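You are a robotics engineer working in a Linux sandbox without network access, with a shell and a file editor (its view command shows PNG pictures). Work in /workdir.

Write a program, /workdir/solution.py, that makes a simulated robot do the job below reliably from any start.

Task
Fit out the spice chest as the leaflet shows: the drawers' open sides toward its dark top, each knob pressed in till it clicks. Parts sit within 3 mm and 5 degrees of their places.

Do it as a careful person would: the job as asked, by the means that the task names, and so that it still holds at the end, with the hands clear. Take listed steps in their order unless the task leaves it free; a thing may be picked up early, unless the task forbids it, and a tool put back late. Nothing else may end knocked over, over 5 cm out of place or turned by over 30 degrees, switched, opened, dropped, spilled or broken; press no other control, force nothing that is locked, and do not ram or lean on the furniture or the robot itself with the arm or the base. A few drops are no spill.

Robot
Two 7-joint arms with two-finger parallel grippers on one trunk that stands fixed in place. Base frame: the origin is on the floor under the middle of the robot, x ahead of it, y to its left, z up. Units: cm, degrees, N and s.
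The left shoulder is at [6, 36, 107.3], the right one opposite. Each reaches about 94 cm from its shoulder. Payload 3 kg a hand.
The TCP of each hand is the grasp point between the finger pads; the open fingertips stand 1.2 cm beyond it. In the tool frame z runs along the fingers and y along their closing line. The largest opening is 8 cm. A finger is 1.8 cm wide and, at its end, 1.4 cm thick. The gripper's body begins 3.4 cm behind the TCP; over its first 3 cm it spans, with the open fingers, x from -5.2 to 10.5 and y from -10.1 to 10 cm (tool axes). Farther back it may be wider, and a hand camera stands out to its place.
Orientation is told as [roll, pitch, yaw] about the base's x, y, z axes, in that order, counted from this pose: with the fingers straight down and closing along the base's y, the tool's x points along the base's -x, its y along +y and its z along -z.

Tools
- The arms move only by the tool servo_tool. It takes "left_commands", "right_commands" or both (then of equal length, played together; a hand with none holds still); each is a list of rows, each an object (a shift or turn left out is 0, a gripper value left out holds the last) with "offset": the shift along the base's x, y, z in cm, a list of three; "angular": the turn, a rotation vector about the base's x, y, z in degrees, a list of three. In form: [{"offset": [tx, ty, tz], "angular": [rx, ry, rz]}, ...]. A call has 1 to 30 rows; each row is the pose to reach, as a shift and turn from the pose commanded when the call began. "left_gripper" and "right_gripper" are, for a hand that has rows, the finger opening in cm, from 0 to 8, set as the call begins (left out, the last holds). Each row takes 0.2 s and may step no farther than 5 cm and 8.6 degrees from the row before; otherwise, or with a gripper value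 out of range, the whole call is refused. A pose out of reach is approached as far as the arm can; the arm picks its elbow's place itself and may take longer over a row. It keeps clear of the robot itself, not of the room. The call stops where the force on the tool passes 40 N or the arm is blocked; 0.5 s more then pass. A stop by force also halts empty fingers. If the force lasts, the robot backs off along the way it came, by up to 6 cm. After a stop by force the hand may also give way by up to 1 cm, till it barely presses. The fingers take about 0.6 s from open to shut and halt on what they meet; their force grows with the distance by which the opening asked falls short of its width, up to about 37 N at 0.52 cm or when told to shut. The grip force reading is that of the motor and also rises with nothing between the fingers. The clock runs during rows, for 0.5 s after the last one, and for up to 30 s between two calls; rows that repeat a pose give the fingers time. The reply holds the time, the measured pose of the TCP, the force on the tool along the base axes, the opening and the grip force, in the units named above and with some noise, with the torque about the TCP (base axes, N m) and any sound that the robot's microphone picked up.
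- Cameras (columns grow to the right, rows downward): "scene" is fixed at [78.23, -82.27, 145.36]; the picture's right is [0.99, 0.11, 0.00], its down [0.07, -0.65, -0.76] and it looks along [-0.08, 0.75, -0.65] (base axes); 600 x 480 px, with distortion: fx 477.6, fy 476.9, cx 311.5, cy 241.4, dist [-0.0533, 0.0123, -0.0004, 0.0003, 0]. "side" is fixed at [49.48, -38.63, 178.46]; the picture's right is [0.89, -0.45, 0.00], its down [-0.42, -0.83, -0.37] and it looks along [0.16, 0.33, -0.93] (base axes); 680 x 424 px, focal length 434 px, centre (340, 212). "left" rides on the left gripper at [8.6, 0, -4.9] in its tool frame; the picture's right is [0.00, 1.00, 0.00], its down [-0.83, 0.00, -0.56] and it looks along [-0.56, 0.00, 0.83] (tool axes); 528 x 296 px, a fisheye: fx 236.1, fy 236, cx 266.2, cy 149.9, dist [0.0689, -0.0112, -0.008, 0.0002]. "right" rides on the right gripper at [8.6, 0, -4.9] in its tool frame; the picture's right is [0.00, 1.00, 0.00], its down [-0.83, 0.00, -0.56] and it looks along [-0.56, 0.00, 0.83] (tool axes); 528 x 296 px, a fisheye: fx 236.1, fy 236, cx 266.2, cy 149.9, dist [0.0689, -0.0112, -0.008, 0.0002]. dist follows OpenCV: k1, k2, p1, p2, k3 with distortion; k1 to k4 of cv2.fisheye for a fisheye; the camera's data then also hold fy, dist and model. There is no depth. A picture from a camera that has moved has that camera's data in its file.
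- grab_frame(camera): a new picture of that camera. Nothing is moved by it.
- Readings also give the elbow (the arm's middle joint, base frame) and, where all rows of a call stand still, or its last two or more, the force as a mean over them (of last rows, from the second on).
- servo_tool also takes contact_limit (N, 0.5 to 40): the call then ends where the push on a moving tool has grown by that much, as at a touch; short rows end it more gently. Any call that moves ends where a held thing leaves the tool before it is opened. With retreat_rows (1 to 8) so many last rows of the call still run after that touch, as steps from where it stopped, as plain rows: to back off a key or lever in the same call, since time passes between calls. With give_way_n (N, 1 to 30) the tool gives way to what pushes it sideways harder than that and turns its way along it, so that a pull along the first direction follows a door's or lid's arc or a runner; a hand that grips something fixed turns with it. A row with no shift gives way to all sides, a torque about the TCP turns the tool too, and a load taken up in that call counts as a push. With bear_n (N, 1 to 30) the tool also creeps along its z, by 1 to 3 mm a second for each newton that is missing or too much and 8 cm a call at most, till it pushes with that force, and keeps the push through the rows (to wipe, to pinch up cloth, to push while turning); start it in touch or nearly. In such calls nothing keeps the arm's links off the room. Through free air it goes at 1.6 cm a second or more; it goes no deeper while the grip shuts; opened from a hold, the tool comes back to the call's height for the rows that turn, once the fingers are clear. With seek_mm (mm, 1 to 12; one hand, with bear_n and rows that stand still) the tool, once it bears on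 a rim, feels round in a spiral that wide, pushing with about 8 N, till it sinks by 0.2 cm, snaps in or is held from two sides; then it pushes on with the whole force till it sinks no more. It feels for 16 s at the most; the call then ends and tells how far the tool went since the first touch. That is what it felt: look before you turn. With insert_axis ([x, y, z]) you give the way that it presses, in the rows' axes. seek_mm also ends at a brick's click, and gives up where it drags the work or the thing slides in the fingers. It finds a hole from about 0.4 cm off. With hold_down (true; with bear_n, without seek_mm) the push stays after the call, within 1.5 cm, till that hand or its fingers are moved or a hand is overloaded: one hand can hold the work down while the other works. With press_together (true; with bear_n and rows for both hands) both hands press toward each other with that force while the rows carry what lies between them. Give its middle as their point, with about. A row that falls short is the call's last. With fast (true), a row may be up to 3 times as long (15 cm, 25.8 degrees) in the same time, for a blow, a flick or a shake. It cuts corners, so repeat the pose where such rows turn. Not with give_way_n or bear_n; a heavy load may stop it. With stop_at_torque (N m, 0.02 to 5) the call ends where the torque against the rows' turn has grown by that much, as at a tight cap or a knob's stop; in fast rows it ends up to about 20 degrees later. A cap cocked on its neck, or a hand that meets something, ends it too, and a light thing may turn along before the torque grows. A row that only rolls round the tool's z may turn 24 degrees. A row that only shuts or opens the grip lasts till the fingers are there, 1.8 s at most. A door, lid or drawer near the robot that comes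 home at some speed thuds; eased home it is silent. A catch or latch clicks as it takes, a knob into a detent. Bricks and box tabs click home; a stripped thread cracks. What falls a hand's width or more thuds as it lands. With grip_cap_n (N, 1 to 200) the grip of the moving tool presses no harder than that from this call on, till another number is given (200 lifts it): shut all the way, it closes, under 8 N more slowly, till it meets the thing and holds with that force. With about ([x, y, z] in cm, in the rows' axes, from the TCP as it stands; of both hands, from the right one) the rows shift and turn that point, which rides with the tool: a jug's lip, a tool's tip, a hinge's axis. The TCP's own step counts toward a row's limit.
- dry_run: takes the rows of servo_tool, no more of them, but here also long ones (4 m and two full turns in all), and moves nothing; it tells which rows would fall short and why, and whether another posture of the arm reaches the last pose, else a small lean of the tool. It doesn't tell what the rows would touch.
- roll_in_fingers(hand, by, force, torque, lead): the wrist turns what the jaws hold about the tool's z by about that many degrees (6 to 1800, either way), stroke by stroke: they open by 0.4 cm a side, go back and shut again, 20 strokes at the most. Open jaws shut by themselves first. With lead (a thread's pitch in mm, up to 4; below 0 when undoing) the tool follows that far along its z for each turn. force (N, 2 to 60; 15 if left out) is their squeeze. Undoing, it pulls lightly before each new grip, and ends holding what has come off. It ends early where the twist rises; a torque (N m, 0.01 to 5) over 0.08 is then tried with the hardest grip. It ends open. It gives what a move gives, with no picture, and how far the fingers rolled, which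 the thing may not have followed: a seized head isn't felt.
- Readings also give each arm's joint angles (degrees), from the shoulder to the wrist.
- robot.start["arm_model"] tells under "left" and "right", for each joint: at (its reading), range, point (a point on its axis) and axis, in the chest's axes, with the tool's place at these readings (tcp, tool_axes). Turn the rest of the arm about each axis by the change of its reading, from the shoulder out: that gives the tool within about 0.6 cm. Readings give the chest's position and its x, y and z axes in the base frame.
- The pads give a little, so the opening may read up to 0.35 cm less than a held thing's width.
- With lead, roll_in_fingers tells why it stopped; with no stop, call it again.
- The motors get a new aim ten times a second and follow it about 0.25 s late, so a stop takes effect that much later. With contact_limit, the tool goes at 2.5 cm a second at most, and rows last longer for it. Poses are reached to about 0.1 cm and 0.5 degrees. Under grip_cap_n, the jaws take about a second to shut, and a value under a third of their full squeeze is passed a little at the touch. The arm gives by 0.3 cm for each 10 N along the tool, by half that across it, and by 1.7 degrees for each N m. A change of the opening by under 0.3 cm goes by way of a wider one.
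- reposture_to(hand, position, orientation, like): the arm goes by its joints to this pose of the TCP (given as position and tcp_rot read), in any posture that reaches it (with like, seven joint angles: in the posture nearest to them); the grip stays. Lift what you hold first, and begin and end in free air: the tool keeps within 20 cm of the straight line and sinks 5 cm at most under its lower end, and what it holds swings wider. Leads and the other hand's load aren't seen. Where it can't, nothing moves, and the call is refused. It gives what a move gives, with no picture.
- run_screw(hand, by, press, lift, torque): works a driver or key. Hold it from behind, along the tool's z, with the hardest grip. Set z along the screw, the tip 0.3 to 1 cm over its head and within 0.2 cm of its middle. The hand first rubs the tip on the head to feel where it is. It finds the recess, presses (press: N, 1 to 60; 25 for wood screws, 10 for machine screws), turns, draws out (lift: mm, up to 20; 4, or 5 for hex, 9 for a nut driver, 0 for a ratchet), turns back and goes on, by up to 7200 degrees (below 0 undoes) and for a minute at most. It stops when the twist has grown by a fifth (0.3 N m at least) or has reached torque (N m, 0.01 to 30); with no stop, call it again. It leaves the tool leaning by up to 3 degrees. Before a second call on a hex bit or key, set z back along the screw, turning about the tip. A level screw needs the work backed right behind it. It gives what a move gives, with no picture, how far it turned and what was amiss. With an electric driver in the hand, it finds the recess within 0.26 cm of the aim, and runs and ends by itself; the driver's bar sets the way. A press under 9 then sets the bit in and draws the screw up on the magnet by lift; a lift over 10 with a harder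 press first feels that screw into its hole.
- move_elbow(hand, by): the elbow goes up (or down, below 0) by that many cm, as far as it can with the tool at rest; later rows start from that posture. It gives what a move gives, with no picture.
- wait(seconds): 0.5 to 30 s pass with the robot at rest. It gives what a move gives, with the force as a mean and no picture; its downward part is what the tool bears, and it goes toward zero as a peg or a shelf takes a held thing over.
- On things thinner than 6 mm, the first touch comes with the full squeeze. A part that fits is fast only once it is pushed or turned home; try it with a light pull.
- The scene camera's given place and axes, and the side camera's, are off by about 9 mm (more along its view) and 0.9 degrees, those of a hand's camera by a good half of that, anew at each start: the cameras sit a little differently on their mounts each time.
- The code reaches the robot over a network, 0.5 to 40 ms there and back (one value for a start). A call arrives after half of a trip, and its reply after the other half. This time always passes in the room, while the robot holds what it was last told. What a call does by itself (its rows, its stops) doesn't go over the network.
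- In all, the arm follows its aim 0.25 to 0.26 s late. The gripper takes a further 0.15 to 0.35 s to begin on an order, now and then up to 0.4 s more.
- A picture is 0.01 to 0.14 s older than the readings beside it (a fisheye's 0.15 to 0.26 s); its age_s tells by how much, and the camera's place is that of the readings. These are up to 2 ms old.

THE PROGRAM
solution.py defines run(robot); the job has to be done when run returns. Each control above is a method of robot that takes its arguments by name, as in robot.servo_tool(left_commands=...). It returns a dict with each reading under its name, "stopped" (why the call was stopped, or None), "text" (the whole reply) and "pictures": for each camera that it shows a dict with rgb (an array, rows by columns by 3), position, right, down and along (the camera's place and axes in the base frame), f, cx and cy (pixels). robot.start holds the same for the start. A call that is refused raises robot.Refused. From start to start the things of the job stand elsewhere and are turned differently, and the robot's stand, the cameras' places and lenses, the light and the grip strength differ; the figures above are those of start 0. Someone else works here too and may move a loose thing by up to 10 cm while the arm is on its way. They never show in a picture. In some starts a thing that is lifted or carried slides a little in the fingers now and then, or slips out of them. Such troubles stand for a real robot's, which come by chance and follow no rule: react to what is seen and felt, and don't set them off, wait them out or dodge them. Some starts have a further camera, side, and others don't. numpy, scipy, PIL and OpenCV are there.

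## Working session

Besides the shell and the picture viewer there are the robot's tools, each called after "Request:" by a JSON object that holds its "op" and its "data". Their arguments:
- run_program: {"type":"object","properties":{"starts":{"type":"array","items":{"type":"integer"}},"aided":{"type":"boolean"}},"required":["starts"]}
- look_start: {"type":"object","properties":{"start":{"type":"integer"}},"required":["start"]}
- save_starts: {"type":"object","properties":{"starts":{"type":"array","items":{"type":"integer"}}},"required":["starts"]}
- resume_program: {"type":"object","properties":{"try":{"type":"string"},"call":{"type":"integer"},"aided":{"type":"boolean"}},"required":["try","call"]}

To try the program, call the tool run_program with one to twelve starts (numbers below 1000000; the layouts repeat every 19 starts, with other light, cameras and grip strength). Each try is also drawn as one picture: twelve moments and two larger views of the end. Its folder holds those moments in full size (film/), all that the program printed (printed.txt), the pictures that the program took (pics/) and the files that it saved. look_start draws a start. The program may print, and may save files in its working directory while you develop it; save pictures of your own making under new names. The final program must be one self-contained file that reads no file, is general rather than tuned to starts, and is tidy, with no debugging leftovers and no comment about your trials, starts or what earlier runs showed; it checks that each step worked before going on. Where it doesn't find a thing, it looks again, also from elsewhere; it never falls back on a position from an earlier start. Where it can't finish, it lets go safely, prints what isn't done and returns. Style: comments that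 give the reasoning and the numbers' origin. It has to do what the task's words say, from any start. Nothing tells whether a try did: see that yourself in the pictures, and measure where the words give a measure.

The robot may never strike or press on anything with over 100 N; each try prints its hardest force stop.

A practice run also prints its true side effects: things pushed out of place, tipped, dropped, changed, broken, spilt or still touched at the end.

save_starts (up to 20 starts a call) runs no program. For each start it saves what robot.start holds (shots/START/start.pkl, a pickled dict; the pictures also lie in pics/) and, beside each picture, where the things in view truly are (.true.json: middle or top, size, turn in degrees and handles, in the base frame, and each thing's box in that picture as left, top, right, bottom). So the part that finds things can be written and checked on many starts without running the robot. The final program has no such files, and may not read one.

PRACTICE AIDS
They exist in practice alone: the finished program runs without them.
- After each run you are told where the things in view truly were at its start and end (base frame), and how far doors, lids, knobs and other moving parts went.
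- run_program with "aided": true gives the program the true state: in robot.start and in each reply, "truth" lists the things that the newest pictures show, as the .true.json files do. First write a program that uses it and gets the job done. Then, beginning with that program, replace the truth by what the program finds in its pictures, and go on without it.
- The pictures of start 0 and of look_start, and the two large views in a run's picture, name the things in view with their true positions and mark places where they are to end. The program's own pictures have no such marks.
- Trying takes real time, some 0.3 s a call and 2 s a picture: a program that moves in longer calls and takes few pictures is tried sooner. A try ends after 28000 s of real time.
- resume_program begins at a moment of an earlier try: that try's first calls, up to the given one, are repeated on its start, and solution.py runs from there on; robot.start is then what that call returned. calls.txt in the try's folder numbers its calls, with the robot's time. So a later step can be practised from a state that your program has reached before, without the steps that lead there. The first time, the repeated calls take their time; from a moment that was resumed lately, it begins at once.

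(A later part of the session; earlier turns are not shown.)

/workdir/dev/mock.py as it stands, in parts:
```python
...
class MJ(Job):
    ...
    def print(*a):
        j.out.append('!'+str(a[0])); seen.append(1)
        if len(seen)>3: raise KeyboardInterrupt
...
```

```bash
cd /workdir; cat > dev/tol.py <<'EOF'
# lines: start | case x y yaw | ls | us | d | d | wd | 4 sd (x y yaw each) | 5 knobs (x y)
import sys,numpy as np
for l in sys.stdin:
    v=list(map(float,l.replace('|',' ').split())); s=int(v[0]); P=np.array(v[1:31]).reshape(10,3); K=np.array(v[31:]).reshape(5,2)
    a=np.radians(P[0,2]); R=np.array([[np.cos(a),-np.sin(a)],[np.sin(a),np.cos(a)]]); loc=lambda p:(p-P[0,:2])@R
    sd=[(x,y) for x in(-3.95,3.95) for y in(0,5.4)]
    spec=[([(0,-2.7)],0,360),([(0,2.7)],0,180)]+[([(0,0),(0,5.4)],90,180)]*2+[([(0,-5.4)],0,360)]+[(sd,0,360)]*4
    e=[np.linalg.norm(np.array(q)-loc(p[:2]),axis=1).min() for p,(q,_,_) in zip(P[1:],spec)]+[np.linalg.norm(np.array(sd+[(0,-5.4)])-loc(k),axis=1).min() for k in K]
    t=[abs((p[2]-P[0,2]-o+m/2)%m-m/2) for p,(_,o,m) in zip(P[1:],spec)]
    print(s,f'worst {10*max(e):.1f} mm, {max(t):.0f} deg')
EOF
python3 dev/tol.py <<'EOF'
138|72.0 -1.0 91|74.7 -0.9 91|69.3 -1.0 -89|66.6 -1.1 1|72.0 -1.0 -179|77.4 -0.9 91|72.1 -5.0 91|71.9 2.9 91|66.7 -5.1 91|66.5 2.9 91|71.9 2.9 66.5 2.9 72.1 -5.0 66.7 -5.1 77.4 -0.9
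139|70.9 0.9 93|73.6 0.9 93|68.2 0.7 -88|65.5 0.6 -178|71.0 0.8 3|76.3 1.1 93|70.8 4.7 93|71.2 -3.2 93|65.7 -3.3 92|65.4 4.4 92|65.7 -3.3 71.2 -3.2 65.4 4.4 70.8 4.7 76.3 1.1
140|69.5 -0.2 -9|69.0 -2.9 -9|69.9 2.5 -9|69.5 -0.2 -99|70.3 5.2 -99|68.6 -5.5 -9|66.4 5.8 -9|73.3 -0.8 -9|65.6 0.4 -9|74.3 4.6 -9|68.6 -5.5 66.4 5.8 73.3 -0.8 65.6 0.4 74.3 4.6
143|69.8 0.5 7|70.2 -2.2 7|69.5 3.1 -173|69.8 0.5 -83|69.1 5.8 -83|70.6 -4.9 7|65.3 5.4 7|73.7 0.9 7|66.0 -0.1 7|73.1 6.3 7|73.1 6.3 66.0 -0.1 73.7 0.9 70.6 -4.9 65.3 5.4
144|65.2 -5.5 75|67.8 -6.2 75|62.6 -4.7 -105|65.2 -5.5 -16|60.0 -4.0 -15|70.4 -6.9 75|66.2 -1.7 75|64.2 -9.3 75|61.1 -0.2 75|59.0 -7.8 75|66.2 -1.7 61.1 -0.2 70.4 -6.9 64.2 -9.3 59.0 -7.8
145|70.7 2.9 81|73.3 2.4 81|68.0 3.3 81|70.7 2.9 170|65.3 3.8 -10|75.9 1.9 81|71.3 6.8 81|70.0 -1.1 80|64.7 -0.1 80|66.0 7.6 81|70.0 -1.1 64.7 -0.1 75.9 1.9 66.0 7.6 71.3 6.8
146|70.0 -5.8 89|72.7 -5.8 89|67.3 -5.8 -91|70.0 -5.8 180|64.6 -5.8 180|75.4 -5.8 89|70.1 -1.9 89|64.6 -1.9 90|70.0 -9.7 89|64.5 -9.7 89|64.5 -9.7 75.4 -5.8 70.0 -9.7 64.6 -1.9 70.1 -1.9
147|69.3 -3.1 88|72.0 -3.3 88|66.6 -3.1 -92|69.3 -3.2 178|63.9 -2.9 177|74.7 -3.3 88|69.4 0.7 88|64.0 1.1 88|69.1 -7.1 88|63.8 -6.8 88|63.8 -6.8 74.7 -3.3 69.1 -7.1 69.4 0.7 64.0 1.1
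148|70.8 2.9 179|70.8 5.6 179|70.7 0.2 -1|70.7 -2.5 -92|70.8 2.9 -91|71.0 8.3 179|66.9 3.1 179|74.8 2.7 179|74.7 -2.6 179|66.8 -2.4 179|71.0 8.3 74.7 -2.6 74.8 2.7 66.8 -2.4 66.9 3.1
174|72.9 -1.9 88|75.6 -2.1 88|70.2 -1.9 -92|72.9 -2.0 178|67.5 -1.8 177|78.4 -2.2 88|67.6 2.1 88|67.4 -5.7 88|72.8 -5.9 88|73.1 1.9 88|73.1 1.9 72.8 -5.9 67.4 -5.7 78.4 -2.2 67.6 2.1
EOF
md5sum solution.py
```

```text
138 worst 0.6 mm, 0 deg
139 worst 1.9 mm, 1 deg
140 worst 1.0 mm, 0 deg
143 worst 1.7 mm, 0 deg
144 worst 1.3 mm, 1 deg
145 worst 2.0 mm, 1 deg
146 worst 1.6 mm, 1 deg
147 worst 1.5 mm, 1 deg
148 worst 1.4 mm, 1 deg
174 worst 1.6 mm, 1 deg
6592597347aea6caf31cff949fe92cfd  solution.py
```

View /workdir/runs/043_start145/film.png

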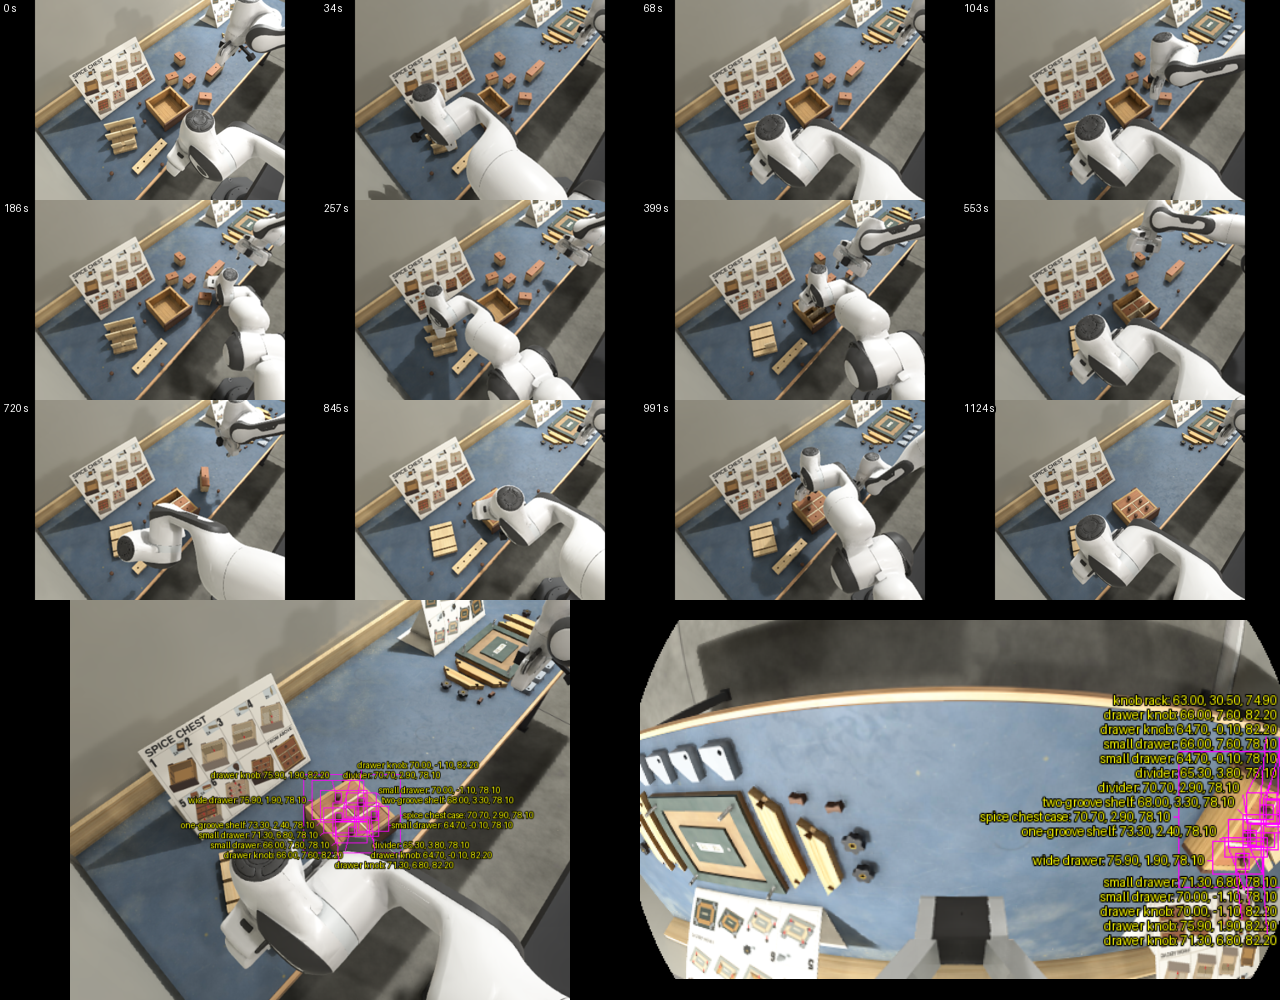

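Request:
{"op": "run_program", "data": {"starts": [150,151,153,154,168,171,175,198,199,193]}}

```text
start 150: the program ran to its end; ended at 1160 s after 826 calls; force stops 0; side effects: none; picture: runs/044_start150/film.png
truly, at the start (base frame, cm): spice chest case middle [75.6, 1.9, 78.1], turned 92.0 degrees; one-groove shelf middle [88.8, 27.8, 78.2], turned -95.0 degrees; two-groove shelf middle [82.9, 28.4, 78.2], turned -95.0 degrees; divider middle [77.2, 32.2, 78.2], turned -95.0 degrees; divider middle [76.6, 25.7, 78.2], turned -95.0 degrees; wide drawer middle [62.9, -24.4, 77.5], turned -96.0 degrees; small drawer middle [76.3, -14.1, 77.5], turned 132.0 degrees; small drawer middle [65.7, -38.0, 77.5], turned -167.0 degrees; small drawer middle [73.8, -32.0, 77.5], turned -86.0 degrees; small drawer middle [89.4, -28.9, 77.5], turned -112.0 degrees; drawer knob middle [67.1, 39.7, 75.5], turned -62.0 degrees; drawer knob middle [56.7, 36.5, 75.5], turned -178.0 degrees; drawer knob middle [61.6, 7.3, 75.5], turned -127.0 degrees; drawer knob middle [58.6, 42.2, 75.5], turned -100.0 degrees; drawer knob middle [59.6, -9.3, 75.5], turned 1.0 degrees; knob rack middle [63.0, 25.5, 74.9], turned -90.0 degrees
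truly, at the end (base frame, cm): spice chest case middle [70.8, 1.8, 78.1], turned 92.0 degrees; one-groove shelf middle [73.5, 1.9, 78.1], turned 92.0 degrees; two-groove shelf middle [68.1, 1.7, 78.1], turned -88.0 degrees; divider middle [65.4, 1.6, 78.1], turned 2.0 degrees; divider middle [70.8, 1.8, 78.1], turned 2.0 degrees; wide drawer middle [76.2, 2.0, 78.1], turned 92.0 degrees; small drawer middle [70.7, 5.7, 78.1], turned 92.0 degrees; small drawer middle [65.5, -2.4, 78.1], turned 92.0 degrees; small drawer middle [70.9, -2.1, 78.1], turned 92.0 degrees; small drawer middle [65.3, 5.6, 78.1], turned 92.0 degrees; drawer knob middle [70.9, -2.1, 82.2], turned -134.0 degrees; drawer knob middle [76.2, 2.0, 82.2], turned 130.0 degrees; drawer knob middle [65.5, -2.4, 82.2], turned 169.0 degrees; drawer knob middle [70.7, 5.7, 82.2], turned -172.0 degrees; drawer knob middle [65.3, 5.6, 82.2], turned 26.0 degrees; knob rack middle [63.0, 25.5, 74.9], turned -90.0 degrees
Trouble: the knob slipped out of the fingers.
Trouble: the knob has turned in the fingers.
Trouble: the knob slipped out of the fingers.
The chest is fitted out.

start 151: the program ran to its end; ended at 928 s after 663 calls; force stops 0; side effects: none; picture: runs/044_start151/film.png
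truly, at the start (base frame, cm): spice chest case middle [79.0, 10.3, 78.1], turned -119.0 degrees; one-groove shelf middle [84.5, 38.1, 78.2], turned -92.0 degrees; two-groove shelf middle [78.5, 38.3, 78.2], turned -92.0 degrees; divider middle [72.6, 41.8, 78.2], turned -92.0 degrees; divider middle [72.4, 35.2, 78.2], turned -92.0 degrees; wide drawer middle [59.6, 15.5, 77.5], turned -98.0 degrees; small drawer middle [73.2, -26.2, 77.5], turned -75.0 degrees; small drawer middle [86.3, -24.6, 77.5], turned -71.0 degrees; small drawer middle [84.3, -9.0, 77.5], turned -16.0 degrees; small drawer middle [67.0, -7.6, 77.5], turned 176.0 degrees; drawer knob middle [67.9, 26.9, 75.5], turned -85.0 degrees; drawer knob middle [90.8, 30.1, 75.5], turned 171.0 degrees; drawer knob middle [57.1, 30.7, 75.5], turned 138.0 degrees; drawer knob middle [55.7, 34.6, 75.5], turned 175.0 degrees; drawer knob middle [56.5, 46.0, 75.5], turned 35.0 degrees; knob rack middle [63.0, 35.5, 74.9], turned -90.0 degrees
truly, at the end (base frame, cm): spice chest case middle [70.1, -1.0, 78.1], turned -119.0 degrees; one-groove shelf middle [67.7, 0.3, 78.1], turned -119.0 degrees; two-groove shelf middle [72.5, -2.3, 78.1], turned -119.0 degrees; divider middle [74.9, -3.6, 78.1], turned -29.0 degrees; divider middle [70.1, -1.0, 78.1], turned -29.0 degrees; wide drawer middle [65.4, 1.5, 78.1], turned -119.0 degrees; small drawer middle [68.2, -4.5, 78.1], turned -119.0 degrees; small drawer middle [76.8, -0.1, 78.1], turned -119.0 degrees; small drawer middle [73.0, -7.0, 78.1], turned -119.0 degrees; small drawer middle [72.0, 2.5, 78.1], turned -119.0 degrees; drawer knob middle [76.8, -0.1, 82.2], turned -91.0 degrees; drawer knob middle [73.0, -7.0, 82.2], turned 177.0 degrees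; drawer knob middle [68.2, -4.5, 82.2], turned 123.0 degrees; drawer knob middle [72.0, 2.5, 82.2], turned -96.0 degrees; drawer knob middle [65.4, 1.5, 82.2], turned 119.0 degrees; knob rack middle [63.0, 35.5, 74.9], turned -90.0 degrees
Trouble: the fingers did not get the case.
The chest is fitted out.

start 153: the program ran to its end; ended at 894 s after 625 calls; force stops 0; side effects: none; picture: runs/044_start153/film.png
truly, at the start (base frame, cm): spice chest case middle [76.7, -1.4, 78.1], turned 140.0 degrees; one-groove shelf middle [85.0, 22.2, 78.2], turned -90.0 degrees; two-groove shelf middle [79.0, 22.1, 78.2], turned -90.0 degrees; divider middle [73.0, 25.4, 78.2], turned -90.0 degrees; divider middle [73.0, 18.8, 78.2], turned -90.0 degrees; wide drawer middle [65.4, -34.5, 77.5], turned 91.0 degrees; small drawer middle [61.1, -20.7, 77.5], turned 171.0 degrees; small drawer middle [77.2, -21.1, 77.5], turned 107.0 degrees; small drawer middle [79.7, -34.2, 77.5], turned 46.0 degrees; small drawer middle [90.2, -26.5, 77.5], turned -59.0 degrees; drawer knob middle [57.9, 23.9, 75.5], turned 172.0 degrees; drawer knob middle [67.6, 15.6, 75.5], turned 72.0 degrees; drawer knob middle [64.6, 41.5, 75.5], turned -45.0 degrees; drawer knob middle [67.6, 26.1, 75.5], turned 6.0 degrees; drawer knob middle [72.9, 35.3, 75.5], turned 134.0 degrees; knob rack middle [63.0, 25.5, 74.9], turned -90.0 degrees
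truly, at the end (base frame, cm): spice chest case middle [69.3, -0.4, 78.1], turned 140.0 degrees; one-groove shelf middle [71.1, 1.7, 78.1], turned 140.0 degrees; two-groove shelf middle [67.6, -2.4, 78.1], turned -40.0 degrees; divider middle [65.8, -4.5, 78.1], turned -130.0 degrees; divider middle [69.3, -0.4, 78.1], turned 50.0 degrees; wide drawer middle [72.9, 3.8, 78.1], turned 140.0 degrees; small drawer middle [72.4, -3.0, 78.1], turned 140.0 degrees; small drawer middle [62.8, -2.0, 78.1], turned 140.0 degrees; small drawer middle [66.4, 2.2, 78.1], turned 140.0 degrees; small drawer middle [68.9, -7.1, 78.1], turned 140.0 degrees; drawer knob middle [66.4, 2.2, 82.2], turned 145.0 degrees; drawer knob middle [62.8, -2.0, 82.2], turned 0.0 degrees; drawer knob middle [72.4, -3.0, 82.2], turned -36.0 degrees; drawer knob middle [68.9, -7.1, 82.2], turned 25.0 degrees; drawer knob middle [72.9, 3.8, 82.2], turned 139.0 degrees; knob rack middle [63.0, 25.5, 74.9], turned -90.0 degrees
Trouble: the case is not where it was.
The chest is fitted out.

start 154: the program ran to its end; ended at 1014 s after 731 calls; force stops 0; side effects: none; picture: runs/044_start154/film.png
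truly, at the start (base frame, cm): spice chest case middle [75.0, -0.5, 78.1], turned 90.0 degrees; one-groove shelf middle [89.1, 23.9, 78.2], turned -94.0 degrees; two-groove shelf middle [83.1, 24.3, 78.2], turned -94.0 degrees; divider middle [77.3, 28.0, 78.2], turned -94.0 degrees; divider middle [76.9, 21.4, 78.2], turned -94.0 degrees; wide drawer middle [58.0, -14.5, 77.5], turned 86.0 degrees; small drawer middle [72.0, -42.2, 77.5], turned 115.0 degrees; small drawer middle [71.9, -26.4, 77.5], turned -42.0 degrees; small drawer middle [81.2, -16.3, 77.5], turned 133.0 degrees; small drawer middle [83.4, -26.7, 77.5], turned 164.0 degrees; drawer knob middle [76.2, 13.0, 75.5], turned -113.0 degrees; drawer knob middle [55.3, 30.3, 75.5], turned 52.0 degrees; drawer knob middle [82.4, 36.1, 75.5], turned -82.0 degrees; drawer knob middle [74.4, 35.2, 75.5], turned 144.0 degrees; drawer knob middle [68.5, 42.3, 75.5], turned 58.0 degrees; knob rack middle [63.0, 25.5, 74.9], turned -90.0 degrees
truly, at the end (base frame, cm): spice chest case middle [71.2, -0.5, 78.1], turned 89.0 degrees; one-groove shelf middle [73.9, -0.5, 78.1], turned 89.0 degrees; two-groove shelf middle [68.5, -0.4, 78.1], turned -91.0 degrees; divider middle [65.8, -0.4, 78.1], turned 0.0 degrees; divider middle [71.2, -0.4, 78.1], turned -1.0 degrees; wide drawer middle [76.7, -0.6, 78.1], turned 89.0 degrees; small drawer middle [65.9, 3.5, 78.1], turned 90.0 degrees; small drawer middle [65.8, -4.3, 78.1], turned 89.0 degrees; small drawer middle [71.3, 3.5, 78.1], turned 89.0 degrees; small drawer middle [71.2, -4.3, 78.1], turned 89.0 degrees; drawer knob middle [76.7, -0.6, 82.2], turned -80.0 degrees; drawer knob middle [65.8, -4.3, 82.2], turned 172.0 degrees; drawer knob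 middle [65.9, 3.5, 82.2], turned -149.0 degrees; drawer knob middle [71.2, -4.3, 82.2], turned -12.0 degrees; drawer knob middle [71.3, 3.5, 82.2], turned -14.0 degrees; knob rack middle [63.0, 25.5, 74.9], turned -90.0 degrees
Trouble: the fingers did not get the knob.
Trouble: the knob is not where it was.
The chest is fitted out.

start 168: the program ran to its end; ended at 964 s after 707 calls; force stops 0; side effects: none; picture: runs/044_start168/film.png
truly, at the start (base frame, cm): spice chest case middle [80.2, -9.4, 78.1], turned -3.0 degrees; one-groove shelf middle [85.0, 20.5, 78.2], turned -90.0 degrees; two-groove shelf middle [79.0, 20.5, 78.2], turned -90.0 degrees; divider middle [73.0, 23.8, 78.2], turned -90.0 degrees; divider middle [73.0, 17.2, 78.2], turned -90.0 degrees; wide drawer middle [63.2, -36.7, 77.5], turned -100.0 degrees; small drawer middle [64.7, -15.4, 77.5], turned -85.0 degrees; small drawer middle [89.1, -41.7, 77.5], turned -48.0 degrees; small drawer middle [75.0, -38.0, 77.5], turned -104.0 degrees; small drawer middle [75.9, -25.2, 77.5], turned -20.0 degrees; drawer knob middle [66.2, 4.9, 75.5], turned -172.0 degrees; drawer knob middle [70.8, 5.4, 75.5], turned -107.0 degrees; drawer knob middle [59.1, 34.1, 75.5], turned -59.0 degrees; drawer knob middle [93.3, 29.6, 75.5], turned -72.0 degrees; drawer knob middle [80.7, 9.0, 75.5], turned -19.0 degrees; knob rack middle [63.0, 20.5, 74.9], turned -90.0 degrees
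truly, at the end (base frame, cm): spice chest case middle [70.5, -8.3, 78.1], turned -3.0 degrees; one-groove shelf middle [70.4, -11.0, 78.1], turned -3.0 degrees; two-groove shelf middle [70.7, -5.6, 78.1], turned -3.0 degrees; divider middle [70.5, -8.4, 78.1], turned -93.0 degrees; divider middle [70.8, -2.9, 78.1], turned -93.0 degrees; wide drawer middle [70.3, -13.8, 78.1], turned -3.0 degrees; small drawer middle [66.7, -8.1, 78.1], turned -3.0 degrees; small drawer middle [74.8, -3.1, 78.1], turned -3.0 degrees; small drawer middle [66.8, -2.7, 78.1], turned -3.0 degrees; small drawer middle [74.4, -8.6, 78.1], turned -3.0 degrees; drawer knob middle [66.8, -2.7, 82.2], turned 15.0 degrees; drawer knob middle [74.4, -8.6, 82.2], turned -92.0 degrees; drawer knob middle [66.7, -8.1, 82.2], turned -83.0 degrees; drawer knob middle [70.3, -13.8, 82.2], turned -33.0 degrees; drawer knob middle [74.8, -3.1, 82.2], turned 10.0 degrees; knob rack middle [63.0, 20.5, 74.9], turned -90.0 degrees
Trouble: the small drawer is not where it was.
The chest is fitted out.

start 171: the program ran to its end; ended at 1008 s after 726 calls; force stops 0; side effects: none; picture: runs/044_start171/film.png
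truly, at the start (base frame, cm): spice chest case middle [80.1, -10.1, 78.1], turned 95.0 degrees; one-groove shelf middle [82.4, 23.2, 78.2], turned -90.0 degrees; two-groove shelf middle [76.4, 23.1, 78.2], turned -90.0 degrees; divider middle [70.4, 26.4, 78.2], turned -90.0 degrees; divider middle [70.4, 19.8, 78.2], turned -90.0 degrees; wide drawer middle [59.5, -34.0, 77.5], turned 73.0 degrees; small drawer middle [61.0, -18.3, 77.5], turned 1.0 degrees; small drawer middle [82.4, -45.1, 77.5], turned -171.0 degrees; small drawer middle [59.9, -1.0, 77.5], turned 84.0 degrees; small drawer middle [77.2, -29.3, 77.5], turned 60.0 degrees; drawer knob middle [77.7, 6.0, 75.5], turned -40.0 degrees; drawer knob middle [85.4, 34.2, 75.5], turned -104.0 degrees; drawer knob middle [57.3, 21.3, 75.5], turned -143.0 degrees; drawer knob middle [70.8, 5.1, 75.5], turned 107.0 degrees; drawer knob middle [85.6, 11.9, 75.5], turned 97.0 degrees; knob rack middle [63.0, 20.5, 74.9], turned -90.0 degrees
truly, at the end (base frame, cm): spice chest case middle [68.2, -10.0, 78.1], turned 95.0 degrees; one-groove shelf middle [70.9, -9.7, 78.1], turned 95.0 degrees; two-groove shelf middle [65.6, -10.2, 78.1], turned -85.0 degrees; divider middle [62.9, -10.4, 78.1], turned -174.0 degrees; divider middle [68.3, -9.9, 78.1], turned 5.0 degrees; wide drawer middle [73.6, -9.4, 78.1], turned 95.0 degrees; small drawer middle [67.9, -5.9, 78.1], turned 95.0 degrees; small drawer middle [63.2, -14.4, 78.1], turned 95.0 degrees; small drawer middle [68.6, -14.0, 78.1], turned 95.0 degrees; small drawer middle [62.6, -6.5, 78.1], turned 95.0 degrees; drawer knob middle [62.6, -6.5, 82.2], turned 75.0 degrees; drawer knob middle [63.2, -14.4, 82.2], turned 139.0 degrees; drawer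 knob middle [67.9, -5.9, 82.2], turned -60.0 degrees; drawer knob middle [68.6, -14.0, 82.2], turned 151.0 degrees; drawer knob middle [73.6, -9.4, 82.2], turned 34.0 degrees; knob rack middle [63.0, 20.5, 74.9], turned -90.0 degrees
The chest is fitted out.

start 175: the program ran to its end; ended at 882 s after 642 calls; force stops 0; side effects: none; picture: runs/044_start175/film.png
truly, at the start (base frame, cm): spice chest case middle [67.5, -6.9, 78.1], turned 93.0 degrees; one-groove shelf middle [89.4, 22.8, 78.2], turned -95.0 degrees; two-groove shelf middle [83.5, 23.3, 78.2], turned -95.0 degrees; divider middle [77.8, 27.1, 78.2], turned -95.0 degrees; divider middle [77.2, 20.6, 78.2], turned -95.0 degrees; wide drawer middle [61.6, -34.5, 77.5], turned -73.0 degrees; small drawer middle [77.4, -25.1, 77.5], turned 120.0 degrees; small drawer middle [79.2, -40.5, 77.5], turned 92.0 degrees; small drawer middle [82.7, -2.8, 77.5], turned 90.0 degrees; small drawer middle [88.4, -38.1, 77.5], turned 22.0 degrees; drawer knob middle [82.6, 39.0, 75.5], turned 5.0 degrees; drawer knob middle [56.5, 20.6, 75.5], turned -56.0 degrees; drawer knob middle [64.4, 37.3, 75.5], turned 39.0 degrees; drawer knob middle [57.5, 28.9, 75.5], turned -22.0 degrees; drawer knob middle [72.8, 9.4, 75.5], turned 115.0 degrees; knob rack middle [63.0, 20.5, 74.9], turned -90.0 degrees
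truly, at the end (base frame, cm): spice chest case middle [67.5, -6.8, 78.1], turned 93.0 degrees; one-groove shelf middle [70.2, -6.7, 78.1], turned 93.0 degrees; two-groove shelf middle [64.8, -7.0, 78.1], turned -88.0 degrees; divider middle [67.5, -6.9, 78.1], turned 3.0 degrees; divider middle [62.1, -7.1, 78.1], turned -178.0 degrees; wide drawer middle [73.0, -6.7, 78.1], turned 92.0 degrees; small drawer middle [67.3, -3.0, 78.1], turned 92.0 degrees; small drawer middle [67.7, -10.8, 78.1], turned 93.0 degrees; small drawer middle [62.0, -3.1, 78.1], turned 92.0 degrees; small drawer middle [62.3, -11.0, 78.1], turned 93.0 degrees; drawer knob middle [62.0, -3.1, 82.2], turned -52.0 degrees; drawer knob middle [67.3, -3.0, 82.2], turned -115.0 degrees; drawer knob middle [67.7, -10.8, 82.2], turned -30.0 degrees; drawer knob middle [73.0, -6.7, 82.2], turned 80.0 degrees; drawer knob middle [62.3, -11.0, 82.2], turned 75.0 degrees; knob rack middle [63.0, 20.5, 74.9], turned -90.0 degrees
Trouble: the wide drawer is not where it was.
The chest is fitted out.

start 198: the program ran to its end; ended at 744 s after 517 calls; force stops 0; side effects: none; picture: runs/044_start198/film.png
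truly, at the start (base frame, cm): spice chest case middle [72.0, -3.6, 78.1], turned 108.0 degrees; one-groove shelf middle [86.6, 20.9, 78.2], turned -94.0 degrees; two-groove shelf middle [80.7, 21.3, 78.2], turned -94.0 degrees; divider middle [74.9, 25.0, 78.2], turned -94.0 degrees; divider middle [74.4, 18.4, 78.2], turned -94.0 degrees; wide drawer middle [62.2, -33.4, 77.5], turned -114.0 degrees; small drawer middle [83.3, -23.7, 77.5], turned -93.0 degrees; small drawer middle [73.9, -43.7, 77.5], turned -136.0 degrees; small drawer middle [90.1, -29.2, 77.5], turned -93.0 degrees; small drawer middle [76.8, -33.6, 77.5], turned -149.0 degrees; drawer knob middle [57.0, 35.9, 75.5], turned -129.0 degrees; drawer knob middle [70.3, 33.5, 75.5], turned -69.0 degrees; drawer knob middle [54.7, 8.2, 75.5], turned -63.0 degrees; drawer knob middle [89.6, 6.2, 75.5], turned 88.0 degrees; drawer knob middle [65.7, 23.8, 74.8], turned 83.0 degrees; knob rack middle [60.6, 21.9, 74.9], turned -95.0 degrees
truly, at the end (base frame, cm): spice chest case middle [72.1, -4.2, 78.1], turned 109.0 degrees; one-groove shelf middle [74.6, -3.4, 78.1], turned 109.0 degrees; two-groove shelf middle [69.6, -5.1, 78.1], turned -71.0 degrees; divider middle [72.1, -4.2, 78.1], turned 19.0 degrees; divider middle [67.0, -6.0, 78.1], turned 18.0 degrees; wide drawer middle [77.2, -2.5, 78.1], turned 109.0 degrees; small drawer middle [68.3, -9.7, 78.1], turned 109.0 degrees; small drawer middle [73.3, -7.9, 78.1], turned 109.0 degrees; small drawer middle [65.7, -2.2, 78.1], turned 109.0 degrees; small drawer middle [70.8, -0.4, 78.1], turned 109.0 degrees; drawer knob middle [57.0, 35.9, 75.5], turned -129.0 degrees; drawer knob middle [70.3, 33.5, 75.5], turned -69.0 degrees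; drawer knob middle [54.7, 8.2, 75.5], turned -63.0 degrees; drawer knob middle [89.6, 6.2, 75.5], turned 88.0 degrees; drawer knob middle [60.0, -21.9, 74.8], turned -4.0 degrees; leaflet middle [107.3, -9.9, 87.3], turned -83.0 degrees
Trouble: the left hand did not arrive: no way is free.
Trouble: the left hand did not arrive: no way is free.
Trouble: the left hand did not arrive: no way is free.
Trouble: the left hand did not arrive: no way is free.
Trouble: the left hand did not arrive: no way is free.
Trouble: the left hand did not arrive: no way is free.
Trouble: the left hand did not arrive: no way is free.
Trouble: the left hand did not arrive: no way is free.
Not fitted: knob, knob, knob, knob, knob.

start 199: the program ran to its end; ended at 1049 s after 758 calls; force stops 0; side effects: none; picture: runs/044_start199/film.png
truly, at the start (base frame, cm): spice chest case middle [74.3, 4.1, 78.1], turned 93.0 degrees; one-groove shelf middle [82.8, 37.2, 78.2], turned -106.0 degrees; two-groove shelf middle [77.1, 38.9, 78.2], turned -106.0 degrees; divider middle [72.2, 43.7, 78.2], turned -106.0 degrees; divider middle [70.4, 37.4, 78.2], turned -106.0 degrees; wide drawer middle [85.4, -17.7, 77.5], turned 99.0 degrees; small drawer middle [56.7, 7.0, 77.5], turned 112.0 degrees; small drawer middle [70.1, -13.0, 77.5], turned -5.0 degrees; small drawer middle [69.0, -24.6, 77.5], turned 70.0 degrees; small drawer middle [83.3, -35.9, 77.5], turned -142.0 degrees; drawer knob middle [63.6, 48.8, 75.5], turned 178.0 degrees; drawer knob middle [59.0, 14.3, 75.5], turned 113.0 degrees; drawer knob middle [75.1, 26.9, 75.5], turned -54.0 degrees; drawer knob middle [54.4, 20.6, 75.5], turned -167.0 degrees; drawer knob middle [65.4, 52.6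, 75.5], turned -170.0 degrees; knob rack middle [63.0, 35.5, 74.9], turned -90.0 degrees
truly, at the end (base frame, cm): spice chest case middle [70.2, 2.5, 78.1], turned 93.0 degrees; one-groove shelf middle [72.9, 2.6, 78.1], turned 93.0 degrees; two-groove shelf middle [67.6, 2.3, 78.1], turned -87.0 degrees; divider middle [70.2, 2.5, 78.1], turned 3.0 degrees; divider middle [64.9, 2.2, 78.1], turned 3.0 degrees; wide drawer middle [75.6, 2.9, 78.1], turned 93.0 degrees; small drawer middle [70.0, 6.5, 78.1], turned 93.0 degrees; small drawer middle [65.1, -1.8, 78.1], turned 93.0 degrees; small drawer middle [70.4, -1.4, 78.1], turned 93.0 degrees; small drawer middle [64.7, 6.1, 78.1], turned 93.0 degrees; drawer knob middle [70.4, -1.4, 82.2], turned 107.0 degrees; drawer knob middle [64.7, 6.1, 82.2], turned -58.0 degrees; drawer knob middle [70.0, 6.5, 82.2], turned 106.0 degrees; drawer knob middle [75.6, 2.9, 82.2], turned 32.0 degrees; drawer knob middle [65.1, -1.8, 82.2], turned 156.0 degrees; knob rack middle [63.0, 35.5, 74.9], turned -90.0 degrees
Trouble: the knob is not where it was.
The chest is fitted out.

start 193: the program ran to its end; ended at 978 s after 702 calls; force stops 0; side effects: none; picture: runs/044_start193/film.png
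truly, at the start (base frame, cm): spice chest case middle [82.9, 9.8, 78.1], turned 87.0 degrees; one-groove shelf middle [89.6, 33.8, 78.2], turned -94.0 degrees; two-groove shelf middle [83.6, 34.3, 78.2], turned -94.0 degrees; divider middle [77.9, 38.0, 78.2], turned -94.0 degrees; divider middle [77.4, 31.4, 78.2], turned -94.0 degrees; wide drawer middle [67.1, -25.2, 77.5], turned -84.0 degrees; small drawer middle [89.7, -30.2, 77.5], turned -47.0 degrees; small drawer middle [77.9, -24.6, 77.5], turned -163.0 degrees; small drawer middle [88.1, -12.8, 77.5], turned 157.0 degrees; small drawer middle [74.6, -12.6, 77.5], turned -13.0 degrees; drawer knob middle [69.4, 14.8, 75.5], turned 106.0 degrees; drawer knob middle [83.4, 46.4, 75.5], turned 171.0 degrees; drawer knob middle [78.4, 45.7, 75.5], turned -82.0 degrees; drawer knob middle [64.5, 12.3, 75.5], turned -151.0 degrees; drawer knob middle [64.0, 18.0, 75.5], turned 42.0 degrees; knob rack middle [68.0, 35.5, 74.9], turned -90.0 degrees
truly, at the end (base frame, cm): spice chest case middle [72.9, -2.3, 78.1], turned 87.0 degrees; one-groove shelf middle [75.6, -2.4, 78.1], turned 87.0 degrees; two-groove shelf middle [70.2, -2.1, 78.1], turned -93.0 degrees; divider middle [67.5, -2.0, 78.1], turned -3.0 degrees; divider middle [72.9, -2.2, 78.1], turned -3.0 degrees; wide drawer middle [78.2, -2.5, 78.1], turned 87.0 degrees; small drawer middle [67.7, 1.9, 78.1], turned 87.0 degrees; small drawer middle [67.3, -6.0, 78.1], turned 87.0 degrees; small drawer middle [73.0, 1.6, 78.1], turned 87.0 degrees; small drawer middle [72.7, -6.1, 78.1], turned 87.0 degrees; drawer knob middle [73.0, 1.6, 82.2], turned 41.0 degrees; drawer knob middle [72.7, -6.1, 82.2], turned -170.0 degrees; drawer knob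 middle [67.3, -6.0, 82.2], turned 162.0 degrees; drawer knob middle [78.2, -2.5, 82.2], turned -176.0 degrees; drawer knob middle [67.7, 1.9, 82.2], turned -2.0 degrees; knob rack middle [68.0, 35.5, 74.9], turned -90.0 degrees
The chest is fitted out.
```

View /workdir/runs/044_start198/film.png

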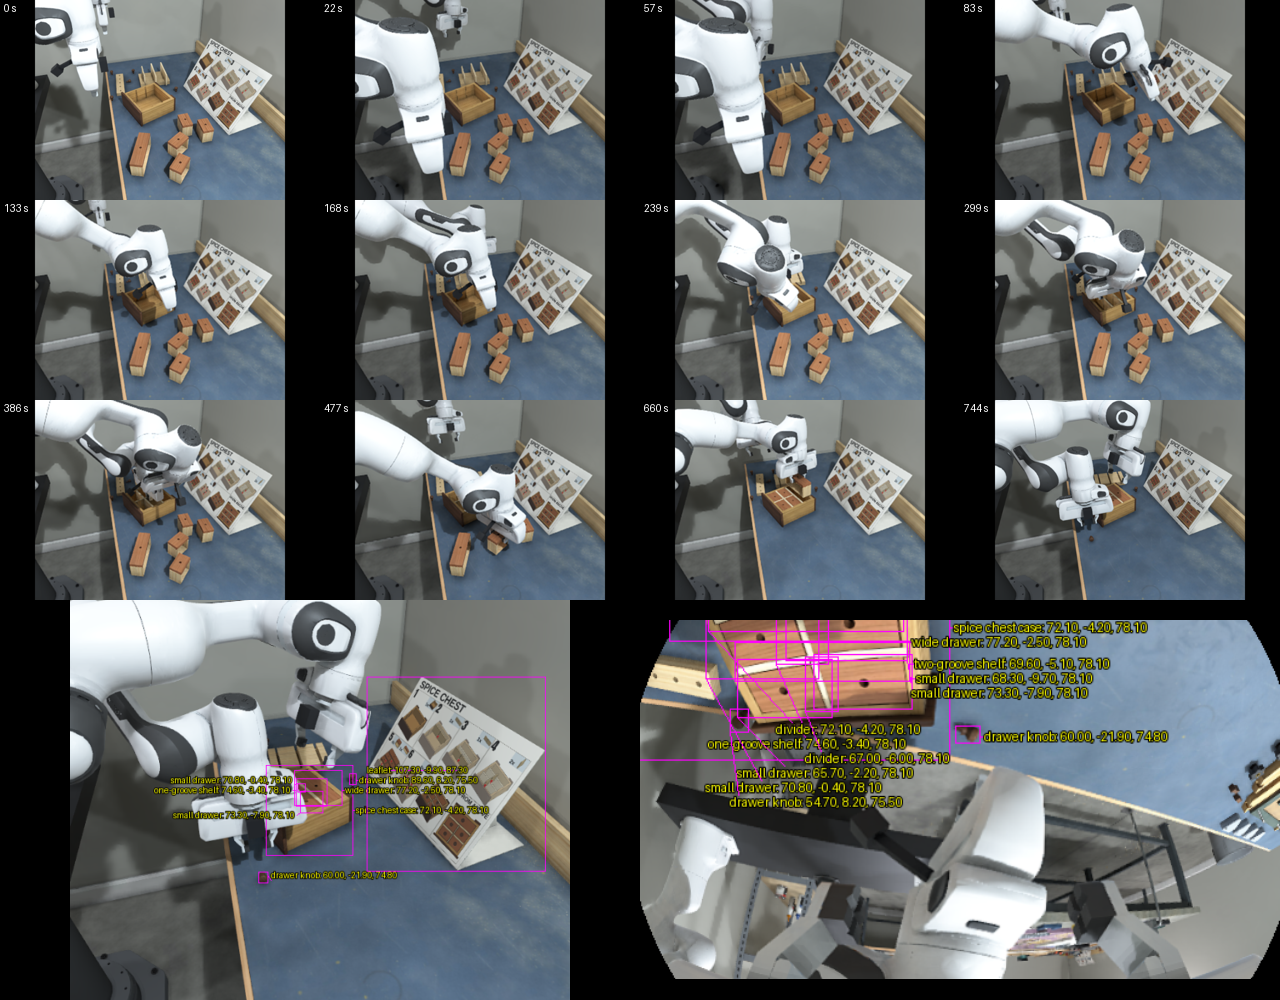

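```bash
cd /workdir; tail -70 runs/044_start198/calls.txt | sed 's/ s servo_tool/ S/; s/ s wait/ w/; s/ s grab_frame/ PIC/; s/ s move_elbow/ e/' | paste - - - - - - - - - - ; ls runs/044_start198/pics | grep png | tail -8; cat dev/raw.py; ls runs/044_start198/film
```

```text
448 643.0 PIC	449 644.4 S	450 645.4 w	451 646.1 S	452 647.1 w	453 649.1 S	454 650.1 w	455 650.1 PIC	456 651.8 S	457 653.3 S
458 656.9 S	459 658.0 e	460 660.2 S	461 661.0 e	462 663.6 S	463 664.6 w	464 664.6 PIC	465 665.6 w	466 665.7 PIC	467 667.0 S
468 668.0 w	469 668.7 S	470 669.7 w	471 672.3 S	472 677.7 S	473 678.7 w	474 678.7 PIC	475 679.7 w	476 679.8 PIC	477 682.4 S
478 683.5 S	479 684.8 S	480 686.4 S	481 687.1 S	482 689.4 S	483 692.0 S	484 692.7 S	485 696.2 S	486 698.9 S	487 699.9 e
488 700.8 S	489 701.9 e	490 702.9 w	491 702.9 PIC	492 704.3 S	493 705.3 w	494 707.2 S	495 708.2 w	496 708.3 PIC	497 709.4 S
498 711.1 S	499 714.6 S	500 718.4 S	501 720.3 S	502 724.0 S	503 727.6 S	504 729.9 S	505 730.9 w	506 731.0 PIC	507 732.0 w
508 732.0 PIC	509 732.8 S	510 733.8 w	511 735.9 S	512 736.8 S	513 738.7 S	514 739.7 w	515 739.8 PIC	516 742.8 S	517 744.3 S
512_left.png
520_right.png
522_left.png
538_left.png
543_left.png
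553_left.png
555_right.png
563_left.png
# raw.py run fromcall tocall [step]: camera places of a run without logs
import sys,glob,json,os,numpy as np
r=sys.argv[1]; T={}
for l in open(f'/workdir/runs/{r}/calls.txt'):
    a=l.split(); T[int(a[0])]=(float(a[1]),a[3])
for f in sorted(glob.glob(f'/workdir/runs/{r}/pics/*.json'),key=lambda f:int(os.path.basename(f).split('_')[0])):
    n=int(os.path.basename(f).split('_')[0])
    if 'true' in f or not int(sys.argv[2])<=n<=int(sys.argv[3]): continue
    j=json.load(open(f)); R=np.array([j['right'],j['down'],j['along']]).T
    M=np.array([[0,1,0],[-.83,0,-.56],[-.56,0,.83]]).T; Rt=R@np.linalg.inv(M); p=np.array(j['position'])-Rt@[8.6,0,-4.9]
    print(n,T.get(n,(0,))[0],os.path.basename(f).split('_')[1][0],p.round(1),'z',Rt[:,2].round(2))
00_0s.png
01_22s.png
02_57s.png
03_83s.png
04_133s.png
05_168s.png
06_239s.png
07_299s.png
08_386s.png
09_477s.png
10_660s.png
11_744s.png
```

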